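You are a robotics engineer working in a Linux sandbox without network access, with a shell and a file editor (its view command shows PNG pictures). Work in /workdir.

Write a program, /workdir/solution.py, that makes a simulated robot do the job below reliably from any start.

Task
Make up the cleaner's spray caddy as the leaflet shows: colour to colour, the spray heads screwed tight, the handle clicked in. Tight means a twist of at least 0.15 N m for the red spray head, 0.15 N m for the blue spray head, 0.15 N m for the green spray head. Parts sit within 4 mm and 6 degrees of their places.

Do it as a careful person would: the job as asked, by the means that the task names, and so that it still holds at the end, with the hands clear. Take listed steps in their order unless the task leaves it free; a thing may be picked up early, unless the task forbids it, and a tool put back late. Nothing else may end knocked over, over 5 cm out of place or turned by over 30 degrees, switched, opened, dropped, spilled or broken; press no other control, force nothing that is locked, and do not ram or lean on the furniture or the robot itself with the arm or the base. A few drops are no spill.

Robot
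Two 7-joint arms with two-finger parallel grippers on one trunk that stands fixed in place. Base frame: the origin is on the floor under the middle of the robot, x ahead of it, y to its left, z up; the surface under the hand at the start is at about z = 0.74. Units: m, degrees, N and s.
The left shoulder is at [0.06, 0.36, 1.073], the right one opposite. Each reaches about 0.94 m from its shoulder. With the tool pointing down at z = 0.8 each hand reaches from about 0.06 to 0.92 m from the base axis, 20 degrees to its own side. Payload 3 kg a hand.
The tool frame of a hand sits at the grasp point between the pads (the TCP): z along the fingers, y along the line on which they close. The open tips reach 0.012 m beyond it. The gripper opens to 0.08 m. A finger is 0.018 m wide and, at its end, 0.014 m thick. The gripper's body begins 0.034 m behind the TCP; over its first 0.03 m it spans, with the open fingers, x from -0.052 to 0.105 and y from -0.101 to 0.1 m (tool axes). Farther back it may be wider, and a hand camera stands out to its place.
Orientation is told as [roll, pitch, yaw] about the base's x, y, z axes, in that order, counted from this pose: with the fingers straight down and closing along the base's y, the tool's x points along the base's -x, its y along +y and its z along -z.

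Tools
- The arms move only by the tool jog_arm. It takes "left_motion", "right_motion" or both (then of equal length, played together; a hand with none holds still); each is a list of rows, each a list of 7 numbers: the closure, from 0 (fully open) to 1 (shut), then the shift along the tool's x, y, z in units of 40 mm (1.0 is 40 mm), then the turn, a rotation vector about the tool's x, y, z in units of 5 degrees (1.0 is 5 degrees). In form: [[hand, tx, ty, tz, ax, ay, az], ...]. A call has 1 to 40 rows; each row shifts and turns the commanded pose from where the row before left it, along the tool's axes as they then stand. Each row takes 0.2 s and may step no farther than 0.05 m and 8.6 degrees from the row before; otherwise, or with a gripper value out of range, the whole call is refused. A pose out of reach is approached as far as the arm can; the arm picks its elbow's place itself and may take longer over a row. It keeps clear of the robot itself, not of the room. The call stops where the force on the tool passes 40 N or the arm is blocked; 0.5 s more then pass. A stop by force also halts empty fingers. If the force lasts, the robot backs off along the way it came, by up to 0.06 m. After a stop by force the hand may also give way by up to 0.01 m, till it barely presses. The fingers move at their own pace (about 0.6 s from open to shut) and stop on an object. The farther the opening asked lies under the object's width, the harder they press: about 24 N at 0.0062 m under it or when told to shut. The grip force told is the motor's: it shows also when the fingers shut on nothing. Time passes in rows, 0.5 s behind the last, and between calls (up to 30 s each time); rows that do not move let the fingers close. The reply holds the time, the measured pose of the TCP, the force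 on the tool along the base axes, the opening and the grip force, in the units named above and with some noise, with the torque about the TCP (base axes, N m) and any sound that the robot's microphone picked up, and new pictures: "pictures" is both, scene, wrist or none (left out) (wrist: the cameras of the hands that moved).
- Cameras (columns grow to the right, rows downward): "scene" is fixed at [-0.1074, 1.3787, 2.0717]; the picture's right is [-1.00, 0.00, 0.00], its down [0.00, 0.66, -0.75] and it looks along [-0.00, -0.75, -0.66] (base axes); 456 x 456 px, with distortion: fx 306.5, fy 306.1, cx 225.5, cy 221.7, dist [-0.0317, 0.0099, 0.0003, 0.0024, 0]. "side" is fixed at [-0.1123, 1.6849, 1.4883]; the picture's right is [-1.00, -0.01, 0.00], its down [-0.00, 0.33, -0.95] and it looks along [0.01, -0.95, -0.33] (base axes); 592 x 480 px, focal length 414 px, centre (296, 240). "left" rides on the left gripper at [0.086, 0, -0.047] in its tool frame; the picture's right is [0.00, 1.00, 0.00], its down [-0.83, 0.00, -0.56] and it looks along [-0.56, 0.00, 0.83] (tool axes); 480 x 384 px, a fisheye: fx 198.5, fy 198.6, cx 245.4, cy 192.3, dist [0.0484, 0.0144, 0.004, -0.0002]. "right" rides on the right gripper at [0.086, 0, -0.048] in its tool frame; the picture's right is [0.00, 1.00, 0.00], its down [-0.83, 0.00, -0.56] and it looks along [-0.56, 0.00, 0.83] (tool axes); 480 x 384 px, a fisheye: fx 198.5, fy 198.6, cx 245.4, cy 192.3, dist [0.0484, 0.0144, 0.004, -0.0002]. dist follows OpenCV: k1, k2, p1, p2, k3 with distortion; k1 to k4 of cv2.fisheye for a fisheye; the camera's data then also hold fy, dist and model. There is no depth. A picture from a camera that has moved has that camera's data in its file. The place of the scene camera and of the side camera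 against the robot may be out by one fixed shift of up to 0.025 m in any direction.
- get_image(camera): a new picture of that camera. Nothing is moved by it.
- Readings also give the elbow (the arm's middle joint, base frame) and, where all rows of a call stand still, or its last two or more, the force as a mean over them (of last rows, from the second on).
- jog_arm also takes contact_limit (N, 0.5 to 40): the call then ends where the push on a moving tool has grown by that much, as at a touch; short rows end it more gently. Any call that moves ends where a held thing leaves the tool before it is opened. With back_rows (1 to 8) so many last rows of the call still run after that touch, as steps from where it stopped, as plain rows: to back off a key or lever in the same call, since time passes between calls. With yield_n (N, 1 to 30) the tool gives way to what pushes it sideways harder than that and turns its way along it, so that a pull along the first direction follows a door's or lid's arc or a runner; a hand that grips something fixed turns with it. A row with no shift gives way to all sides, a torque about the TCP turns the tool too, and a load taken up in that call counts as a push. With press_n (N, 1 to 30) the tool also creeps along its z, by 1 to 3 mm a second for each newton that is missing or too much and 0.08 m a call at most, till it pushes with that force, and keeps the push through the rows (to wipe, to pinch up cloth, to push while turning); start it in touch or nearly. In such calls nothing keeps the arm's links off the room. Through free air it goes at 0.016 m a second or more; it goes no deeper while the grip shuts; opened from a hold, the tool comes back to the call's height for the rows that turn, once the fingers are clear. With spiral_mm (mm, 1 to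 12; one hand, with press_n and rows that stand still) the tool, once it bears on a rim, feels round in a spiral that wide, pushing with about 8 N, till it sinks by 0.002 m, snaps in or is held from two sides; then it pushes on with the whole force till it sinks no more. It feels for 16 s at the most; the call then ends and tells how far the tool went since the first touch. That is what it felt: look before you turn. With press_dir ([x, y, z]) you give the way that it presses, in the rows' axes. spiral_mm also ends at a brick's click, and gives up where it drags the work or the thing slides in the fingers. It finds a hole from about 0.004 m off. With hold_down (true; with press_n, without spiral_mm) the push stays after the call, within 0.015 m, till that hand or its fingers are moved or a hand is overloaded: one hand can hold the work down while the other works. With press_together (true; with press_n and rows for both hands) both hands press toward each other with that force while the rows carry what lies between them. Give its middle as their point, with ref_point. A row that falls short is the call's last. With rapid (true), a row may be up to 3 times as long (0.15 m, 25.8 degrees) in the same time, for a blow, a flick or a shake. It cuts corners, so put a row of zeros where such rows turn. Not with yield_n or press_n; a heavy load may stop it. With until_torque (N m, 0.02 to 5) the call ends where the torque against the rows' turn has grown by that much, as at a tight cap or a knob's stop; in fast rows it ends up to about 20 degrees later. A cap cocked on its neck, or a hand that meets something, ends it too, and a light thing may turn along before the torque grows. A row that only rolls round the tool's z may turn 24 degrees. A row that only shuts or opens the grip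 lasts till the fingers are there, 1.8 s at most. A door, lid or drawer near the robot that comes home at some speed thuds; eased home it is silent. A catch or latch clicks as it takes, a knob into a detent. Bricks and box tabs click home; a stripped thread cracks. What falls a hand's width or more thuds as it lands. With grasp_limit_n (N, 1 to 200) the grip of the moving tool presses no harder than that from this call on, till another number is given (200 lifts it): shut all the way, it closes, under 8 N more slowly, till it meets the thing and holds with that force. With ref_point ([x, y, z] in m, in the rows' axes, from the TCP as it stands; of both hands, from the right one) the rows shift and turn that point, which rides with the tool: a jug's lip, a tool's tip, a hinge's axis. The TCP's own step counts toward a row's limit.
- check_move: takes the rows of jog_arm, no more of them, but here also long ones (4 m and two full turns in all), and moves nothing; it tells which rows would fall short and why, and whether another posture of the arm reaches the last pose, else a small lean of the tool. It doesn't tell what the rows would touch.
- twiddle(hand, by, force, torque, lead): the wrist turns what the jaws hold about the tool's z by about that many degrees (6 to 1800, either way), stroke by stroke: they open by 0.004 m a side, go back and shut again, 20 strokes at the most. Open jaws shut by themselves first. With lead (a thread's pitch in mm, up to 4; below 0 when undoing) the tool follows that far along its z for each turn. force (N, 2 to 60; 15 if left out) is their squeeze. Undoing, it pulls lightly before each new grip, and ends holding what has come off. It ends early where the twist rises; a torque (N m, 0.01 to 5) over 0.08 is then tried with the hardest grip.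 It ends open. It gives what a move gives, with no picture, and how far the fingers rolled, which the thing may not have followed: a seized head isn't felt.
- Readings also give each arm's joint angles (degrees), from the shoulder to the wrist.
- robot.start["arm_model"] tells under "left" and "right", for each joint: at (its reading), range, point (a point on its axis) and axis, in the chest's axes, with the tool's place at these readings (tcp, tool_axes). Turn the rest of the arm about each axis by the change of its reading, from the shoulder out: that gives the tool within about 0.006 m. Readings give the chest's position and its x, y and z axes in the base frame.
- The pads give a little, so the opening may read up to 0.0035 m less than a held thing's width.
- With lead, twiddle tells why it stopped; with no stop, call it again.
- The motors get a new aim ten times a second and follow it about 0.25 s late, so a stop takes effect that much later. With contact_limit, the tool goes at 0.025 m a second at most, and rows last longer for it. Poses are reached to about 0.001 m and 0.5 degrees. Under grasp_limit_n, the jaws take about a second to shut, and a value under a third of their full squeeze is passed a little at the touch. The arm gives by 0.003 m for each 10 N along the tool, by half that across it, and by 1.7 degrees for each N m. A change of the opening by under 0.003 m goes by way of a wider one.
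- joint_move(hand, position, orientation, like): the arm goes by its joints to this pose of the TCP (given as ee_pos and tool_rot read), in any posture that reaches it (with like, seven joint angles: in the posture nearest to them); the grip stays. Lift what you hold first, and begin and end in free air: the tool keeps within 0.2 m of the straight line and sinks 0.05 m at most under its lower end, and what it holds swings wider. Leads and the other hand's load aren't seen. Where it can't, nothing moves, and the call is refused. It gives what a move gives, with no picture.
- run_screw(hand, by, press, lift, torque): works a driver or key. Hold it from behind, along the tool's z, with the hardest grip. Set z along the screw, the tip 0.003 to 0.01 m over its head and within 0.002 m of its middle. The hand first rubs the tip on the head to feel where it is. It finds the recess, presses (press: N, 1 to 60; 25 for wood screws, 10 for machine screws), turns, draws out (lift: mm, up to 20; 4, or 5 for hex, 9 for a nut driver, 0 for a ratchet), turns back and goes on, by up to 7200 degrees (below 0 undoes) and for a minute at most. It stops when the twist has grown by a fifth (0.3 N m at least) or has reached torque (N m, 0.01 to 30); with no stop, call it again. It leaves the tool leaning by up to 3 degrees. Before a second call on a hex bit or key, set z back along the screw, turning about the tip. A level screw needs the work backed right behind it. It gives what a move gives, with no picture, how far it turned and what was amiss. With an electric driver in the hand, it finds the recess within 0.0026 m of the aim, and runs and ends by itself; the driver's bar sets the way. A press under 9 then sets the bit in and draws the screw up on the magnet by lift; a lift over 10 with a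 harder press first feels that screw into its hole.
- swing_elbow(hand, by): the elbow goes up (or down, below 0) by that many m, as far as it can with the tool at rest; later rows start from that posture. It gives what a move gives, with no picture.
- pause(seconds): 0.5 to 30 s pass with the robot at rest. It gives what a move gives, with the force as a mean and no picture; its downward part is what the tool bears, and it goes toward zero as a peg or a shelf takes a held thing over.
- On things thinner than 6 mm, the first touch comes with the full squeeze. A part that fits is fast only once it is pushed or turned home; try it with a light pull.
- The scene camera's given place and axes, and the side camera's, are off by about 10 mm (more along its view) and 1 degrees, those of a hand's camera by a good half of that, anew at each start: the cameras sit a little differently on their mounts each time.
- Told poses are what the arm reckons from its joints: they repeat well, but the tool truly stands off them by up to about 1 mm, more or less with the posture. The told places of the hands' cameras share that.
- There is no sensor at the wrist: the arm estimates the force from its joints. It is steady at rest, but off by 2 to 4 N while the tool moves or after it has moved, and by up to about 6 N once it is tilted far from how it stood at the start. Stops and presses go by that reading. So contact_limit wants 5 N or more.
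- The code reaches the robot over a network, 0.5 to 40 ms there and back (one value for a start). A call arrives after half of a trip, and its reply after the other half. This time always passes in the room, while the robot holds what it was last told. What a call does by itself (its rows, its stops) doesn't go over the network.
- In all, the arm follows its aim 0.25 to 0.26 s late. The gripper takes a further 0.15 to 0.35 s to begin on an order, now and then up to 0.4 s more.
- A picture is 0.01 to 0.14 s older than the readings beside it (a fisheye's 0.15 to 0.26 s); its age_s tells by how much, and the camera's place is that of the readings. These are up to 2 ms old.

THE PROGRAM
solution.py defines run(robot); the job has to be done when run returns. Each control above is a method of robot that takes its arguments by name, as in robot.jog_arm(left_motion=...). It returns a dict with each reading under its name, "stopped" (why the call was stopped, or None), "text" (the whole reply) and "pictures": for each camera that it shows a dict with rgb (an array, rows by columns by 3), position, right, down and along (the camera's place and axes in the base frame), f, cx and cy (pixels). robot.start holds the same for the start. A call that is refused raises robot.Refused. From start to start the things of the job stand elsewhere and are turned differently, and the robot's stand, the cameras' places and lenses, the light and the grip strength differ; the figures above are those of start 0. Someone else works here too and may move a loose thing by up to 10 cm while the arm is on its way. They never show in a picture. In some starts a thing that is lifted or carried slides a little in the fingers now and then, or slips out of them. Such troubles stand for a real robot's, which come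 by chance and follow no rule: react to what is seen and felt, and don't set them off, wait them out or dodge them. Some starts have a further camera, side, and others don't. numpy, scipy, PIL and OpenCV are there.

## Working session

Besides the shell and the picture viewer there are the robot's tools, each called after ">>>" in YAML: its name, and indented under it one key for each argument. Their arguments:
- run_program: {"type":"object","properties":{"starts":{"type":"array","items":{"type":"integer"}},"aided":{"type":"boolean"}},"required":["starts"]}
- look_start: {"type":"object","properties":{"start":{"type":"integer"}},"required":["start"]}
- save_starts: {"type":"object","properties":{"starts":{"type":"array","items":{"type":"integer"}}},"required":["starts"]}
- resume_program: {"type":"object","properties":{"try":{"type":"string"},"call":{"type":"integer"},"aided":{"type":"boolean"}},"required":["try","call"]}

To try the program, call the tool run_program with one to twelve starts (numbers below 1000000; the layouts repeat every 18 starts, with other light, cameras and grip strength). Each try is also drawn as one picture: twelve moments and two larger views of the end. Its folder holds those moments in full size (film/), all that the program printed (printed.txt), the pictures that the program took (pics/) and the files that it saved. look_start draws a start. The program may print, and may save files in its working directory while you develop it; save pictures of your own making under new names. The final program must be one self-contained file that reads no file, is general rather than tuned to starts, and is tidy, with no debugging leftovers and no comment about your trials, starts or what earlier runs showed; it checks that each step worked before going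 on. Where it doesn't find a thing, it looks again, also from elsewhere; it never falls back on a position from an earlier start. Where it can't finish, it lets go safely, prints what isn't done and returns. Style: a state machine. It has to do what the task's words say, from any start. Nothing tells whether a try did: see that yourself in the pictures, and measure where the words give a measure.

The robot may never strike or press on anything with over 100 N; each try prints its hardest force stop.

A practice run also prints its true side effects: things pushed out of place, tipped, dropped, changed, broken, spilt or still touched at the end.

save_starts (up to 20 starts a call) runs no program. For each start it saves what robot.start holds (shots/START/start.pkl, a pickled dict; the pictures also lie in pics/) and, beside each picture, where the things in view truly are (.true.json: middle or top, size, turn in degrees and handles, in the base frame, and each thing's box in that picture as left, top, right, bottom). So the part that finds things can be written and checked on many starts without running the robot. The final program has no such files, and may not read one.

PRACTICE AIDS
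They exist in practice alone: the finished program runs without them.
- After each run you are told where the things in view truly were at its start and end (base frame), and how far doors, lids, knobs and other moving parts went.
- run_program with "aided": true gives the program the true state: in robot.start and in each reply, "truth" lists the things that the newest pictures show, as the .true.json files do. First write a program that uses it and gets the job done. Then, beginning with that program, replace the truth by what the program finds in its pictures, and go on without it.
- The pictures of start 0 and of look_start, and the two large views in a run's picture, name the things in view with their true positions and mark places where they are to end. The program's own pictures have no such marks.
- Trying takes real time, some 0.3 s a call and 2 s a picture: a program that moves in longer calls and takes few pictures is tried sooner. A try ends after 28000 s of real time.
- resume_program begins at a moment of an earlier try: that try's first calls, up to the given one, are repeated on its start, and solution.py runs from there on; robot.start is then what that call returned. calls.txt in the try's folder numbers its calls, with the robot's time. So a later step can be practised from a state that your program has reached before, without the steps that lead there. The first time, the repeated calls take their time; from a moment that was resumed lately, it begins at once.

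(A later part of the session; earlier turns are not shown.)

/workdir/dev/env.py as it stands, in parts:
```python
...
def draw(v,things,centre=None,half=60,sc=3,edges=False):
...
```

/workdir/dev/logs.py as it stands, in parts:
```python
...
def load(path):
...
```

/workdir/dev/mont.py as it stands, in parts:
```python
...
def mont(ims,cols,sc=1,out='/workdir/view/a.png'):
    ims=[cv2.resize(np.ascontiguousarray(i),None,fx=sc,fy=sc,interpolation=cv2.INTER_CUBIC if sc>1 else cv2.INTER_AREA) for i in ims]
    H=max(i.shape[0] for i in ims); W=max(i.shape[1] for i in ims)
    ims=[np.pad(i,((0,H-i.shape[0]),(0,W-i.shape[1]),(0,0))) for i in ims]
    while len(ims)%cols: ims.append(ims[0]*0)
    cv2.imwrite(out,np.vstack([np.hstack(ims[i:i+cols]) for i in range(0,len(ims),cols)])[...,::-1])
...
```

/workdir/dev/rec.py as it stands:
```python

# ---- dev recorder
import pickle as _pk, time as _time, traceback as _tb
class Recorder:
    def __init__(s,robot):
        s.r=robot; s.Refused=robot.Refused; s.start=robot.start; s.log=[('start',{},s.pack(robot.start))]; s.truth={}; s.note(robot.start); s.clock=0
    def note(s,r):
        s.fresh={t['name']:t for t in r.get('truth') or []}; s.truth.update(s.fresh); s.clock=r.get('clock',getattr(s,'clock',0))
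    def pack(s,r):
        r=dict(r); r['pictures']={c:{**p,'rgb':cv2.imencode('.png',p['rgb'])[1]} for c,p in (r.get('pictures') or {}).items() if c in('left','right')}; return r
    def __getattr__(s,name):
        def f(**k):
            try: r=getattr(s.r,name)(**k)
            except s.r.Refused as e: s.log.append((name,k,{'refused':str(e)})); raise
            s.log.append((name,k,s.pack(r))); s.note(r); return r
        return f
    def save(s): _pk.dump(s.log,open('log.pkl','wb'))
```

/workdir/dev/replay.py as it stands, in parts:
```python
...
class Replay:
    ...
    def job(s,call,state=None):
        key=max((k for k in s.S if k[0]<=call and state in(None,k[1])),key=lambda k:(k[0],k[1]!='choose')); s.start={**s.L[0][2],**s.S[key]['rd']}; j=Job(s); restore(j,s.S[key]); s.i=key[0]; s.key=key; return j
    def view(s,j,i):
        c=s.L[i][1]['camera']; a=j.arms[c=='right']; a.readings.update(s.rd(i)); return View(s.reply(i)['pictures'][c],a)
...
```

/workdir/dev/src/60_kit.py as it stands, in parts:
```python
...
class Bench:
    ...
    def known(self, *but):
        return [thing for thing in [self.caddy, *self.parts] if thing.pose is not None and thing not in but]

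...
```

>>> run_program:
  starts: [0,2,5,11,12,15]
  aided: true

```text
start 0: the program ran to its end; ended at 1733 s after 917 calls; force stops 0; side effects: none; picture: runs/016_start0/film.png
truly, at the start (base frame, m): spray caddy middle [0.602, -0.114, 0.761], turned 166.0 degrees; red label bottle middle [0.651, 0.175, 0.806], turned -76.0 degrees; red refill middle [0.723, -0.275, 0.803], turned -90.0 degrees; blue label bottle middle [0.732, 0.082, 0.806], turned -176.0 degrees; blue refill middle [0.593, -0.275, 0.803], turned -90.0 degrees; green label bottle middle [0.473, 0.135, 0.806], turned 98.0 degrees; green refill middle [0.658, -0.275, 0.803], turned -90.0 degrees; keyboard brush middle [0.788, -0.275, 0.81], turned -90.0 degrees; small yellow squeegee middle [0.8, -0.36, 0.801], turned 0.0 degrees; red spray head middle [0.82, 0.185, 0.769], turned 79.0 degrees; blue spray head middle [0.754, 0.335, 0.769], turned 66.0 degrees; green spray head middle [0.816, 0.05, 0.769], turned -101.0 degrees; black carrying handle middle [0.645, -0.36, 0.817], turned 0.0 degrees; thumb nut middle [0.625, 0.39, 0.748], turned 90.0 degrees; thumb nut middle [0.685, 0.39, 0.748], turned 90.0 degrees; yellow network insert middle [0.745, 0.39, 0.755], turned -90.0 degrees
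truly, at the end (base frame, m): spray caddy middle [0.602, -0.114, 0.761], turned 166.0 degrees; red label bottle middle [0.719, -0.101, 0.812], turned -106.0 degrees; red refill middle [0.72, -0.102, 0.837], turned -129.0 degrees; blue label bottle middle [0.613, -0.074, 0.812], turned -106.0 degrees; blue refill middle [0.613, -0.074, 0.837], turned 119.0 degrees; green label bottle middle [0.506, -0.047, 0.812], turned 164.0 degrees; green refill middle [0.507, -0.046, 0.837], turned 52.0 degrees; keyboard brush middle [0.695, -0.196, 0.811], turned -22.0 degrees; small yellow squeegee middle [0.517, -0.152, 0.814], turned -14.0 degrees; red spray head middle [0.723, -0.088, 0.894], turned 163.0 degrees; blue spray head middle [0.617, -0.061, 0.894], turned 162.0 degrees; green spray head middle [0.51, -0.033, 0.894], turned 162.0 degrees; black carrying handle middle [0.597, -0.136, 0.824], turned -14.0 degrees; white charger middle [0.64, 0.47, 0.775], turned 0.0 degrees
PICK: the red bottle is no longer where it was
PUT_IN: the red spray head does not go in
PUT_IN: the brush does not go in
PUT_IN: the brush is not seen to sit in its place
SURVEY: the squeegee is not to be seen
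SURVEY: the squeegee is not to be seen
SURVEY: the squeegee is not to be seen
SURVEY: the squeegee is not to be seen
SURVEY: the squeegee is not to be seen
SURVEY: the squeegee is not to be seen
Not done: squeegee.

start 2: the program ran to its end; ended at 628 s after 342 calls; force stops 0; side effects: none; picture: runs/016_start2/film.png
truly, at the start (base frame, m): spray caddy middle [0.545, 0.039, 0.761], turned -163.0 degrees; red label bottle middle [0.656, 0.215, 0.806], turned -18.0 degrees; red refill middle [0.672, -0.175, 0.803], turned -90.0 degrees; blue label bottle middle [0.753, 0.248, 0.806], turned -46.0 degrees; blue refill middle [0.542, -0.175, 0.803], turned -90.0 degrees; green label bottle middle [0.425, 0.218, 0.806], turned -56.0 degrees; green refill middle [0.608, -0.175, 0.803], turned -90.0 degrees; keyboard brush middle [0.737, -0.175, 0.81], turned -90.0 degrees; small yellow squeegee middle [0.75, -0.26, 0.801], turned 0.0 degrees; red spray head middle [0.909, 0.305, 0.769], turned -85.0 degrees; blue spray head middle [0.697, 0.291, 0.755], turned 140.0 degrees; green spray head middle [0.528, 0.255, 0.769], turned 104.0 degrees; black carrying handle middle [0.595, -0.26, 0.817], turned 0.0 degrees; thumb nut middle [0.575, 0.49, 0.748], turned 90.0 degrees; thumb nut middle [0.635, 0.49, 0.748], turned 90.0 degrees
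truly, at the end (base frame, m): spray caddy middle [0.545, 0.039, 0.761], turned -163.0 degrees; red label bottle middle [0.638, 0.111, 0.812], turned -74.0 degrees; red refill middle [0.638, 0.111, 0.837], turned -146.0 degrees; blue label bottle middle [0.534, 0.078, 0.812], turned -73.0 degrees; blue refill middle [0.534, 0.077, 0.837], turned 157.0 degrees; green label bottle middle [0.428, 0.045, 0.812], turned -73.0 degrees; green refill middle [0.428, 0.045, 0.837], turned -90.0 degrees; keyboard brush middle [0.737, -0.175, 0.81], turned -90.0 degrees; small yellow squeegee middle [0.75, -0.26, 0.801], turned 0.0 degrees; red spray head middle [0.635, 0.124, 0.894], turned -165.0 degrees; blue spray head middle [0.442, 0.43, 0.769], turned -45.0 degrees; green spray head middle [0.528, 0.255, 0.769], turned 104.0 degrees; black carrying handle middle [0.595, -0.26, 0.817], turned 0.0 degrees; thumb nut middle [0.575, 0.49, 0.748], turned 90.0 degrees; white charger middle [0.59, 0.57, 0.775], turned 0.0 degrees; thumb nut middle [0.635, 0.49, 0.748], turned 90.0 degrees
PUT_IN: the red refill does not go in
PICK: the left arm did not get there: a pose was out of reach
RECOVER: the left arm did not get there: a pose was out of reach
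RECOVER: the left arm did not get there: a pose was out of reach
RECOVER: the left arm did not get there: a pose was out of reach
RECOVER: the left arm did not get there: a pose was out of reach
RECOVER: the left arm did not get there: a pose was out of reach
RECOVER: the left arm did not get there: a pose was out of reach
END: the left arm did not get there: a pose was out of reach
Not done: blue spray head, green spray head, handle, squeegee, brush.

start 5: the program ran to its end; ended at 526 s after 266 calls; force stops 0; side effects: none; picture: runs/016_start5/film.png
truly, at the start (base frame, m): spray caddy middle [0.514, -0.015, 0.761], turned -101.0 degrees; red label bottle middle [0.737, 0.049, 0.806], turned -31.0 degrees; red refill middle [0.673, -0.225, 0.803], turned -90.0 degrees; blue label bottle middle [0.685, 0.18, 0.806], turned -116.0 degrees; blue refill middle [0.543, -0.225, 0.803], turned -90.0 degrees; green label bottle middle [0.433, 0.233, 0.806], turned 153.0 degrees; green refill middle [0.608, -0.225, 0.803], turned -90.0 degrees; keyboard brush middle [0.738, -0.225, 0.81], turned -90.0 degrees; small yellow squeegee middle [0.75, -0.31, 0.801], turned 0.0 degrees; red spray head middle [0.554, 0.21, 0.769], turned 154.0 degrees; blue spray head middle [0.614, 0.37, 0.755], turned -84.0 degrees; green spray head middle [0.909, 0.233, 0.769], turned 76.0 degrees; black carrying handle middle [0.595, -0.31, 0.817], turned 0.0 degrees; thumb nut middle [0.636, 0.442, 0.748], turned 95.0 degrees; yellow network insert middle [0.695, 0.44, 0.755], turned -90.0 degrees; thumb nut middle [0.575, 0.44, 0.748], turned 90.0 degrees
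truly, at the end (base frame, m): spray caddy middle [0.514, -0.015, 0.761], turned -101.0 degrees; red label bottle middle [0.494, 0.1, 0.812], turned -102.0 degrees; red refill middle [0.493, 0.101, 0.837], turned -21.0 degrees; blue label bottle middle [0.474, -0.008, 0.812], turned -101.0 degrees; blue refill middle [0.474, -0.009, 0.837], turned -95.0 degrees; green label bottle middle [0.453, -0.115, 0.812], turned 169.0 degrees; green refill middle [0.452, -0.115, 0.837], turned -69.0 degrees; keyboard brush middle [0.738, -0.225, 0.81], turned -90.0 degrees; small yellow squeegee middle [0.75, -0.31, 0.801], turned 0.0 degrees; red spray head middle [0.481, 0.103, 0.894], turned -103.0 degrees; blue spray head middle [0.441, 0.41, 0.769], turned -45.0 degrees; green spray head middle [0.909, 0.233, 0.769], turned 76.0 degrees; black carrying handle middle [0.595, -0.31, 0.817], turned 0.0 degrees; white charger middle [0.59, 0.52, 0.775], turned 0.0 degrees; thumb nut middle [0.575, 0.44, 0.748], turned 90.0 degrees; thumb nut middle [0.636, 0.442, 0.748], turned 95.0 degrees
PICK: the left arm did not get there: a pose was out of reach
RECOVER: the left arm did not get there: a pose was out of reach
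RECOVER: the left arm did not get there: a pose was out of reach
RECOVER: the left arm did not get there: a pose was out of reach
RECOVER: the left arm did not get there: a pose was out of reach
RECOVER: the left arm did not get there: a pose was out of reach
RECOVER: the left arm did not get there: a pose was out of reach
END: the left arm did not get there: a pose was out of reach
Not done: blue spray head, green spray head, handle, squeegee, brush.

start 11: the program ran to its end; ended at 1029 s after 505 calls; force stops 0; side effects: none; picture: runs/016_start11/film.png
truly, at the start (base frame, m): spray caddy middle [0.575, 0.04, 0.761], turned -165.0 degrees; red label bottle middle [0.813, 0.105, 0.806], turned 89.0 degrees; red refill middle [0.723, -0.225, 0.803], turned -90.0 degrees; blue label bottle middle [0.671, 0.233, 0.806], turned 17.0 degrees; blue refill middle [0.593, -0.225, 0.803], turned -90.0 degrees; green label bottle middle [0.475, 0.205, 0.806], turned 107.0 degrees; green refill middle [0.658, -0.225, 0.803], turned -90.0 degrees; keyboard brush middle [0.788, -0.225, 0.81], turned -90.0 degrees; small yellow squeegee middle [0.8, -0.31, 0.801], turned 0.0 degrees; red spray head middle [0.834, 0.389, 0.769], turned -71.0 degrees; blue spray head middle [0.79, 0.231, 0.755], turned 110.0 degrees; green spray head middle [0.934, 0.269, 0.769], turned -4.0 degrees; black carrying handle middle [0.645, -0.31, 0.817], turned 0.0 degrees; thumb nut middle [0.625, 0.44, 0.748], turned 90.0 degrees; thumb nut middle [0.685, 0.44, 0.748], turned 90.0 degrees; yellow network insert middle [0.745, 0.44, 0.755], turned -90.0 degrees
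truly, at the end (base frame, m): spray caddy middle [0.575, 0.04, 0.761], turned -165.0 degrees; red label bottle middle [0.671, 0.107, 0.812], turned 103.0 degrees; red refill middle [0.671, 0.107, 0.837], turned 86.0 degrees; blue label bottle middle [0.565, 0.08, 0.812], turned 103.0 degrees; blue refill middle [0.565, 0.08, 0.837], turned 166.0 degrees; green label bottle middle [0.458, 0.052, 0.812], turned -167.0 degrees; green refill middle [0.458, 0.052, 0.837], turned -173.0 degrees; keyboard brush middle [0.697, 0.012, 0.811], turned -109.0 degrees; small yellow squeegee middle [0.493, -0.041, 0.802], turned 15.0 degrees; red spray head middle [0.668, 0.121, 0.894], turned -166.0 degrees; blue spray head middle [0.563, 0.093, 0.894], turned -171.0 degrees; green spray head middle [0.455, 0.065, 0.894], turned -168.0 degrees; black carrying handle middle [0.581, 0.018, 0.824], turned 15.0 degrees; white charger middle [0.64, 0.52, 0.775], turned 0.0 degrees; thumb nut middle [0.625, 0.44, 0.748], turned 90.0 degrees
PUT_IN: the squeegee is not seen to sit in its place
The caddy is made up.

start 12: the program ran to its end; ended at 790 s after 409 calls; force stops 0; side effects: none; picture: runs/016_start12/film.png
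truly, at the start (base frame, m): spray caddy middle [0.602, -0.111, 0.761], turned -4.0 degrees; red label bottle middle [0.446, 0.038, 0.806], turned -23.0 degrees; red refill middle [0.773, -0.275, 0.803], turned -90.0 degrees; blue label bottle middle [0.845, 0.163, 0.806], turned 156.0 degrees; blue refill middle [0.643, -0.275, 0.803], turned -90.0 degrees; green label bottle middle [0.695, 0.042, 0.806], turned -45.0 degrees; green refill middle [0.708, -0.275, 0.803], turned -90.0 degrees; keyboard brush middle [0.838, -0.275, 0.81], turned -90.0 degrees; small yellow squeegee middle [0.85, -0.36, 0.801], turned 0.0 degrees; red spray head middle [0.643, 0.173, 0.769], turned 123.0 degrees; blue spray head middle [0.745, 0.347, 0.755], turned -86.0 degrees; green spray head middle [0.895, 0.34, 0.755], turned 49.0 degrees; black carrying handle middle [0.695, -0.36, 0.817], turned 0.0 degrees; thumb nut middle [0.675, 0.39, 0.748], turned 90.0 degrees; thumb nut middle [0.733, 0.393, 0.748], turned 89.0 degrees; white charger middle [0.69, 0.47, 0.775], turned 0.0 degrees
truly, at the end (base frame, m): spray caddy middle [0.602, -0.111, 0.761], turned -4.0 degrees; red label bottle middle [0.489, -0.145, 0.812], turned -4.0 degrees; red refill middle [0.773, -0.275, 0.803], turned -90.0 degrees; blue label bottle middle [0.845, 0.163, 0.806], turned 156.0 degrees; blue refill middle [0.643, -0.275, 0.803], turned -90.0 degrees; green label bottle middle [0.695, 0.042, 0.806], turned -45.0 degrees; green refill middle [0.708, -0.275, 0.803], turned -90.0 degrees; keyboard brush middle [0.838, -0.275, 0.81], turned -90.0 degrees; small yellow squeegee middle [0.85, -0.36, 0.801], turned 0.0 degrees; red spray head middle [0.643, 0.173, 0.769], turned 123.0 degrees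; blue spray head middle [0.745, 0.347, 0.755], turned -86.0 degrees; green spray head middle [0.895, 0.34, 0.755], turned 49.0 degrees; black carrying handle middle [0.695, -0.36, 0.817], turned 0.0 degrees
PICK: the blue bottle is no longer where it was
PICK: the blue bottle is no longer where it was
PICK: the blue bottle is no longer where it was
PICK: the blue bottle is no longer where it was
PICK: the blue bottle is no longer where it was
PICK: the blue bottle is no longer where it was
PICK: the blue bottle is no longer where it was
PICK: the blue bottle is no longer where it was
Not done: blue bottle, green bottle, red refill, blue refill, green refill, red spray head, blue spray head, green spray head, handle, squeegee, brush.

start 15: the program ran to its end; ended at 362 s after 185 calls; force stops 0; side effects: none; picture: runs/016_start15/film.png
truly, at the start (base frame, m): spray caddy middle [0.796, -0.107, 0.761], turned 104.0 degrees; red label bottle middle [0.613, 0.132, 0.806], turned -152.0 degrees; red refill middle [0.772, -0.325, 0.803], turned -90.0 degrees; blue label bottle middle [0.792, 0.143, 0.806], turned -111.0 degrees; blue refill middle [0.642, -0.325, 0.803], turned -90.0 degrees; green label bottle middle [0.571, -0.012, 0.806], turned 156.0 degrees; green refill middle [0.708, -0.325, 0.803], turned -90.0 degrees; keyboard brush middle [0.838, -0.325, 0.81], turned -90.0 degrees; small yellow squeegee middle [0.85, -0.41, 0.801], turned 0.0 degrees; red spray head middle [0.578, 0.219, 0.769], turned 106.0 degrees; blue spray head middle [0.791, 0.283, 0.769], turned -89.0 degrees; green spray head middle [0.923, 0.158, 0.769], turned 86.0 degrees; black carrying handle middle [0.695, -0.41, 0.817], turned 0.0 degrees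; thumb nut middle [0.675, 0.34, 0.748], turned 90.0 degrees; white charger middle [0.69, 0.42, 0.775], turned 0.0 degrees; thumb nut middle [0.735, 0.34, 0.748], turned 90.0 degrees
truly, at the end (base frame, m): spray caddy middle [0.796, -0.107, 0.761], turned 104.0 degrees; red label bottle middle [0.613, 0.132, 0.806], turned -152.0 degrees; red refill middle [0.772, -0.325, 0.803], turned -90.0 degrees; blue label bottle middle [0.792, 0.143, 0.806], turned -111.0 degrees; blue refill middle [0.642, -0.325, 0.803], turned -90.0 degrees; green label bottle middle [0.571, -0.012, 0.806], turned 156.0 degrees; green refill middle [0.708, -0.325, 0.803], turned -90.0 degrees; keyboard brush middle [0.838, -0.325, 0.81], turned -90.0 degrees; small yellow squeegee middle [0.85, -0.41, 0.801], turned 0.0 degrees; red spray head middle [0.578, 0.219, 0.769], turned 106.0 degrees; blue spray head middle [0.791, 0.283, 0.769], turned -89.0 degrees; green spray head middle [0.923, 0.158, 0.769], turned 86.0 degrees; black carrying handle middle [0.695, -0.41, 0.817], turned 0.0 degrees
FETCH_CADDY: the caddy is no longer where it was
FETCH_CADDY: the caddy is no longer where it was
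FETCH_CADDY: the caddy is no longer where it was
FETCH_CADDY: the caddy is no longer where it was
Not done: red bottle, blue bottle, green bottle, red refill, blue refill, green refill, red spray head, blue spray head, green spray head, handle, squeegee, brush.
```

```bash
cd /workdir/runs; for s in 0 2 5 11 12 15; do echo "== $s"; grep '!!\|tight\|heard\|^calls' 016_start$s/dev.txt | awk '{k=$0; sub(/\[[0-9]+\]/,"",k); if(k!=p) print; p=k}' | cut -c1-110; done; cd ../dev; cat > d3.py <<'EOF'
"""d3.py run:call ... draws the belief on the last picture before the call"""
from replay import *
ims=[]
for a in sys.argv[1:]:
    run,i=a.split(':'); i=int(i); R=Replay(run); j=R.job(i)
    while R.L[i][0]!='get_image': i-=1
    v=R.view(j,i)
    if j.arm.load: j.arm.load.thing.pose=v.tool@j.arm.load.grip
    ims.append(draw(v,j.bench.known(),sc=1.5))
mont(ims,2 if len(ims)<5 else 3)
EOF
```

```text
== 0
  !! [47] the red bottle is no longer where it was
  !! [266] the red spray head does not go in
  > The red spray head is tight: 0.43 N m after 736 degrees.
  > The blue spray head is tight: 0.53 N m after 739 degrees.
  > The green spray head is tight: 0.45 N m after 739 degrees.
  !! [609] the brush does not go in
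  !! [641] the brush is not seen to sit in its place
  !! [688] the squeegee is not to be seen
heard 505 snap
calls 918 clock 1733.100 real 1566
== 2
  !! [161] the red refill does not go in
  > The red spray head is tight: 0.39 N m after 735 degrees.
  !! [334] the left arm did not get there: a pose was out of reach
calls 343 clock 628.200 real 694
== 5
  > The red spray head is tight: 0.46 N m after 736 degrees.
  !! [259] the left arm did not get there: a pose was out of reach
calls 267 clock 525.800 real 518
== 11
  > The red spray head is tight: 0.42 N m after 734 degrees.
  > The blue spray head is tight: 0.50 N m after 740 degrees.
  > The green spray head is tight: 0.41 N m after 735 degrees.
  !! [430] the squeegee is not seen to sit in its place
heard 411 snap
calls 506 clock 1029.500 real 940
== 12
  !! [65] the blue bottle is no longer where it was
calls 410 clock 789.900 real 691
== 15
  !! [44] the caddy is no longer where it was
calls 186 clock 362.000 real 313
```

```bash
cd /workdir; ls; ls dev dev/src; wc -l dev/src/*
```

```text
dev
pics
runs
shots
solution.py
start0
view
dev:
ba.py
build.py
c1.py
cal10.npy
cam.py
d1.py
d2.py
d3.py
e1.py
e2.py
e3.py
e4.py
e5.py
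e6.py
e7.py
e8.py
e9.py
ed.py
env.py
hooks.py
layouts.py
logs.py
mont.py
p1.py
p2.py
p3.py
p4.py
p5.py
par.sh
rec.py
replay.py
shapefit.py
src
t1.py
t2.py
t3.py
t4.py
t5.py
t6.py
t7.py
t8.py
t9.py
truth.py
tx.py
xlib.py
xlib2.py

dev/src:
00_base.py
10_shapes.py
20_vision.py
30_search.py
40_arm.py
50_plan.py
60_kit.py
70_job.py
   99 dev/src/00_base.py
  213 dev/src/10_shapes.py
  265 dev/src/20_vision.py
  250 dev/src/30_search.py
  191 dev/src/40_arm.py
  188 dev/src/50_plan.py
  207 dev/src/60_kit.py
  385 dev/src/70_job.py
 1798 total
```

```bash
cd /workdir/dev; cat src/00_base.py src/10_shapes.py
```

```text
"""Make up the spray caddy as its leaflet shows.

Bottles, refills, spray heads, handle, squeegee and brush go in, in the leaflet's order. Every
thing is found by fitting its shape to the pictures of the hand cameras, and every grasp and way
is checked against what stands around. The state machine is the class Job at the end.

Poses are 4 x 4 matrices in the base frame. Lengths are in m (shapes in mm), angles in degrees.
"""
import contextlib
import itertools
from collections import Counter, namedtuple
from enum import Enum, auto
from functools import lru_cache

import cv2
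import numpy as np
from scipy import ndimage, stats
from scipy.spatial import ConvexHull, cKDTree
from scipy.spatial.transform import Rotation

MM = 0.001
TABLE = 0.74
X, Y, Z = np.eye(3)


class Trouble(Exception):
    """A step did not work; the state machine looks again and decides how to go on."""


# ---------------------------------------------------------------------------------- geometry

def unit(vectors):
    return vectors / (np.linalg.norm(vectors, axis=-1, keepdims=True) + 1e-12)


def across(vector, axis):
    """The unit vector nearest to `vector` that stands square to `axis`."""
    return unit(vector - (vector @ axis) * axis)


def wrap(angle, about=0.0):
    return about + (angle - about + 180) % 360 - 180


def shift(offset):
    pose = np.eye(4)
    pose[:3, 3] = offset
    return pose


def turn(rotation, point=(0, 0, 0)):
    """A turn by a rotation vector about a point."""
    pose = np.eye(4)
    pose[:3, :3] = cv2.Rodrigues(np.radians(rotation))[0]
    pose[:3, 3] = point - pose[:3, :3] @ point
    return pose


def rotation_of(pose):
    return Rotation.from_matrix(pose[:3, :3]).as_rotvec(degrees=True)


def inverse(pose):
    result = np.eye(4)
    result[:3, :3] = pose[:3, :3].T
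    result[:3, 3] = -pose[:3, 3] @ pose[:3, :3]
    return result


def carry(pose, points):
    """Points given in a pose's frame, in the frame that the pose is given in."""
    return points @ pose[:3, :3].T + pose[:3, 3]


def angle_between(a, b):
    return np.degrees(np.arccos(np.clip(a @ b, -1, 1)))


def swing(a, b):
    """The shortest rotation vector that takes direction a to direction b."""
    return unit(np.cross(a, b)) * angle_between(a, b)


def heading(vector):
    return np.degrees(np.arctan2(vector[1], vector[0]))


def apart(a, b):
    """Distance and angle between two poses."""
    return np.linalg.norm(a[:3, 3] - b[:3, 3]), np.linalg.norm(rotation_of(inverse(a) @ b))


FINGERS_DOWN = turn(180 * Y)


def tool_pose(position, yaw=0.0, pitch=0.0):
    return shift(position) @ turn(yaw * Z) @ turn(pitch * Y) @ FINGERS_DOWN


# ------------------------------------------------------------------------------------ shapes

def box(xs, ys, zs):
    return np.array(list(itertools.product(xs, ys, zs)), float)


def ring(radius, z, x=0, y=0):
    angles = np.radians(np.arange(0, 360, 15))
    return np.c_[x + radius * np.cos(angles), y + radius * np.sin(angles), np.full(24, z)]


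def lathe(*rings):
    return np.vstack([ring(radius, z) for radius, z in rings])


def prism(half_width, *profile):
    return np.array([(x, y, z) for x, z in profile for y in (-half_width, half_width)], float)


def oblong(x, y, z, half_x, half_y):
    return np.array([(x + i * half_x, y + j * half_y, z)
                     for i, j in ((1, 1), (-1, 1), (-1, -1), (1, -1))], float)


def rounded_square(half, radius, z):
    return np.vstack([ring(radius, z, x, y)[::2]
                      for x, y, _ in oblong(0, 0, z, half - radius, half - radius)])


def beads(a, b, spacing):
    count = max(1, round(np.linalg.norm(b - a) / spacing))
    return a + np.outer((np.arange(count) + 0.5) / count, b - a)


class Solid:
    """A convex piece of one paint (None: a paint that is not looked for)."""

    def __init__(self, paint, corners, spacing=2.5):
        hull = ConvexHull(corners * MM)
        self.paint = paint
        self.corners = hull.points[hull.vertices]
        self.bounds = hull.min_bound, hull.max_bound
        self.planes = np.unique(hull.equations.round(6), axis=0)
        edges = []
        for i, neighbours in enumerate(hull.neighbors):
            for j in neighbours[neighbours > i]:
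                faces = hull.equations[[i, j], :3]
                if faces[0] @ faces[1] < 0.9999:
                    a, b = hull.points[np.intersect1d(hull.simplices[i], hull.simplices[j])]
                    edges += [(point, unit(b - a), *faces) for point in beads(a, b, spacing * MM)]
        self.edges = np.array(edges)  # point, direction and the normals of the two faces
        triangles = hull.points[hull.simplices]
        sides = triangles[:, 1:] - triangles[:, :1]
        areas = np.linalg.norm(np.cross(sides[:, 0], sides[:, 1]), axis=1)
        random = np.random.default_rng(0)
        chosen = random.choice(len(areas), int(hull.area / (1.6 * spacing * MM) ** 2) + 1,
                               p=areas / areas.sum())
        self.skin = np.einsum("ni,nij->nj", random.dirichlet([1, 1, 1], len(chosen)),
                              triangles[chosen])
        self.normals = hull.equations[chosen, :3]

    def distance(self, points):
        """How far points lie outside (a lower bound; below zero inside)."""
        return (points @ self.planes[:, :3].T + self.planes[:, 3]).max(axis=-1)

    def hit(self, origin, rays):
        """How far along each ray the solid begins; infinite where the ray misses it."""
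        slope = rays @ self.planes[:, :3].T + 1e-12
        reach = -(self.planes[:, :3] @ origin + self.planes[:, 3]) / slope
        enter = np.where(slope < 0, reach, 0).max(axis=1)
        leave = np.where(slope > 0, reach, np.inf).min(axis=1)
        return np.where(enter < leave, enter, np.inf)

    def outline(self, eye):
        """Points of the outline as seen from `eye`, and the way out of the solid at each."""
        sight = eye - self.edges[:, 0]
        facing = np.einsum("nij,nj->ni", self.edges[:, 2:], sight) > 0
        on = facing[:, 0] != facing[:, 1]
        edges = self.edges[on]
        outward = unit(np.cross(edges[:, 1], sight[on]))
        sign = np.sign((outward * (edges[:, 2] + edges[:, 3])).sum(axis=1, keepdims=True))
        return edges[:, 0], outward * sign


class Patch:
    """A flat mark on a surface: a label or the mouth of a hole. Corners run anticlockwise."""

    def __init__(self, paint, corners, spacing=3.0):
        self.paint = paint
        self.corners = corners * MM
        self.normal = unit(np.cross(corners[1] - corners[0], corners[2] - corners[1]))
        self.edges = np.array([(point, unit(b - a))
                               for a, b in zip(self.corners, np.roll(self.corners, -1, axis=0))
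                               for point in beads(a, b, spacing * MM)])

    def covers(self, points):
        outward = np.cross(self.edges[:, 1], self.normal)
        inside = (points @ outward.T < (self.edges[:, 0] * outward).sum(axis=1)).all(axis=1)
        return inside & (np.abs((points - self.corners[0]) @ self.normal) < MM)

    def outline(self, eye):
        sight = unit(eye - self.edges[:, 0])
        on = sight @ self.normal > 0.25
        return self.edges[on, 0], unit(np.cross(self.edges[on, 1], sight[on]))


class Shape:
    """Solids and patches in a frame whose origin is the middle of the foot, z up.

    `rests` are the turns from upright in which the thing can lie, `period` the turn about z
    after which it looks the same (0: any), `key` the paint by which it is first spotted, and
    `rack` the height of the rack in which it is kept.
    """

    def __init__(self, key, solids, patches=(), rests=(), period=360, rack=0):
        self.key, self.solids, self.patches = key, solids, list(patches)
        self.period, self.rack = period, rack * MM
        self.corners = np.vstack([solid.corners for solid in solids])
        self.middle = (self.corners.min(axis=0) + self.corners.max(axis=0)) / 2
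        self.radius = np.linalg.norm(self.corners - self.middle, axis=1).max()
        self.height = self.corners[:, 2].max()
        skin = np.vstack([solid.skin for solid in solids])
        normals = np.vstack([solid.normals for solid in solids])
        paints = np.array([solid.paint for solid in solids for _ in solid.skin], object)
        for patch in patches:
            paints[patch.covers(skin)] = patch.paint
        outside = self.distance(skin + 0.5 * MM * normals) > 0
        self.skin, self.normals, self.paints = skin[outside], normals[outside], paints[outside]
        cloud = np.vstack([self.corners, *[solid.edges[:, 0] for solid in solids], self.skin])
        self.cloud = cloud[np.unique(np.round(cloud / (4 * MM)), axis=0, return_index=True)[1]]
        self.rests = [self.resting(turn(rotation)) for rotation in (0 * Z, *rests)]

    def resting(self, turned):
        """The turned shape with its middle over the origin and its lowest point at z = 0."""
        x, y, _ = carry(turned, self.middle)
        return shift([-x, -y, -carry(turned, self.corners)[:, 2].min()]) @ turned

    def distance(self, points):
        return np.min([solid.distance(points) for solid in self.solids], axis=0)


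def bottle_shape(colour):
    body = np.vstack([rounded_square(*level)
                      for level in ((23, 5, 0), (25.7, 6, 4), (25.7, 6, 107.5), (20.5, 6, 114))])
    label = np.array([(26, -18.6, 48), (26, 18.6, 48), (26, 18.6, 104.4), (26, -18.6, 104.4)])
    labels = [Patch(colour, carry(turn(angle * Z), label)) for angle in (0, 90, 180, 270)]
    return Shape(colour, [Solid("pale", body), Solid(None, lathe((13.5, 114), (13.5, 133)))],
                 labels + [Patch("dark", ring(9.6, 133))], rests=[90 * X], period=90)


def refill_shape(colour):
    return Shape(colour, [Solid(None, lathe((3, 0), (3, 60))),
                          Solid(colour, lathe((5.2, 60), (7.3, 62.5), (8.5, 67), (8.5, 100.2))),
                          Solid(colour, lathe((12.8, 100.2), (12.8, 102.4))),
                          Solid(colour, lathe((5.6, 102.4), (5.6, 116)))],
                 rests=[84.5 * X], period=0, rack=58)


def head_shape(colour):
    body = prism(11.8, (-23, 40.4), (-18, 35), (17.7, 35), (43, 43), (43, 58), (-13, 58),
                 (-18.8, 55))
    return Shape(colour, [Solid(colour, lathe((16.5, 0), (16.5, 16.2))),
                          Solid(colour, lathe((13.8, 16.2), (13.8, 36))),
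                          Solid(colour, body),
                          Solid("pale", box((43, 50.7), (-7.3, 7.3), (43, 57))),
                          Solid("pale", prism(5, (25, 38), (32, 40), (40, 10), (37, 9), (29, 24)))],
                 rests=[97 * X, -97 * X, 180 * X])


POCKETS = {"red": (-110, -41), "blue": (0, -41), "green": (110, -41)}
HANDLE_SITE, SQUEEGEE_SITE, BRUSH_SITE = (0, 23), (100, 57), (-110, 57)
CADDY = Shape(
    "grey", [Solid("grey", box((-155, 155), (-75, 75), (0, 42)), spacing=5)],
    [Patch("dark", oblong(x, y, 42, 27.4, 27.4), spacing=5) for x, y in POCKETS.values()]
    + [Patch("dark", oblong(x, HANDLE_SITE[1], 42, 7.9, 7.9)) for x in (-55, 55)]
    + [Patch("dark", oblong(*SQUEEGEE_SITE, 42, 12.5, 7.2)), Patch("dark", ring(10, 42, *BRUSH_SITE))]
    + [Patch(colour, carry(turn(90 * X), oblong(x, 23, 75, 23, 12)), spacing=6)
       for colour, (x, _) in POCKETS.items()])
HANDLE = Shape(
    "black", [Solid("black", box((x - 7, x + 7), (-7, 7), (0, 124))) for x in (-55, 55)]
    + [Solid("black", np.vstack([box((-63.2, 63.2), (-8.7, 8.7), (125.6, 140.5)),
                                 box((-60, 60), (-5.7, 5.7), (123.5, 144))]))],
    rests=[89 * X], period=180, rack=34)
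SQUEEGEE = Shape(
    "yellow", [Solid("yellow", box((-11, 11), (-5.7, 5.7), (0, 89))),
               Solid("yellow", box((-49.8, 49.8), (-4.3, 4.3), (89, 102.5))),
               Solid("dark", box((-49.8, 49.8), (-1.4, 1.4), (102.5, 112)))],
    rests=[90 * X], period=180, rack=34)
BRUSH = Shape(
    "black", [Solid("brown", lathe((8, 0), (8, 85))), Solid(None, lathe((9.2, 85), (9.2, 100.5))),
              Solid("black", lathe((9.5, 100.5), (13.2, 124.4), (10.8, 130)))],
    rests=[88 * X], period=0, rack=58)
LEAFLET_LEAN = turn(-60 * Y)
LEAFLET = Shape("pale", [Solid("pale", prism(212, (-2, 0), (152, 266), (160, 266), (195, 0)), spacing=4)])
LEAFLET_TO_WALL = 0.21


@lru_cache(maxsize=None)
def hand_solids(opening):
    """The hand in its tool frame, for an opening in whole mm. The four finger pieces come first."""
    half = opening / 2
    finger = [box((-9, 9), (half, half + 14), (-7, 12)),
              np.vstack([box((-9, 9), (half + 5, half + 14), (-7,)),
                         box((-10.5, 10.5), (half + 9, half + 26), (-26, -36))])]
    body = np.vstack([box((-17, 17), (-101, 101), (-34,)), box((-25, 25), (-103, 103), (-55, -112)),
                      box((-32, 32), (-45, 45), (-80, -112))])
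    camera = prism(14, (76, -62), (97, -46), (110, -70), (90, -85), (30, -100), (30, -90))
    pieces = [piece * (1, side, 1) for piece in finger for side in (1, -1)]
    pieces += [body, camera, box((-53, -25), (-17, 17), (-46, -84)),
               lathe((50, -108), (50, -270))[::3]]
    return [Solid(None, piece, spacing=8) for piece in pieces]
```

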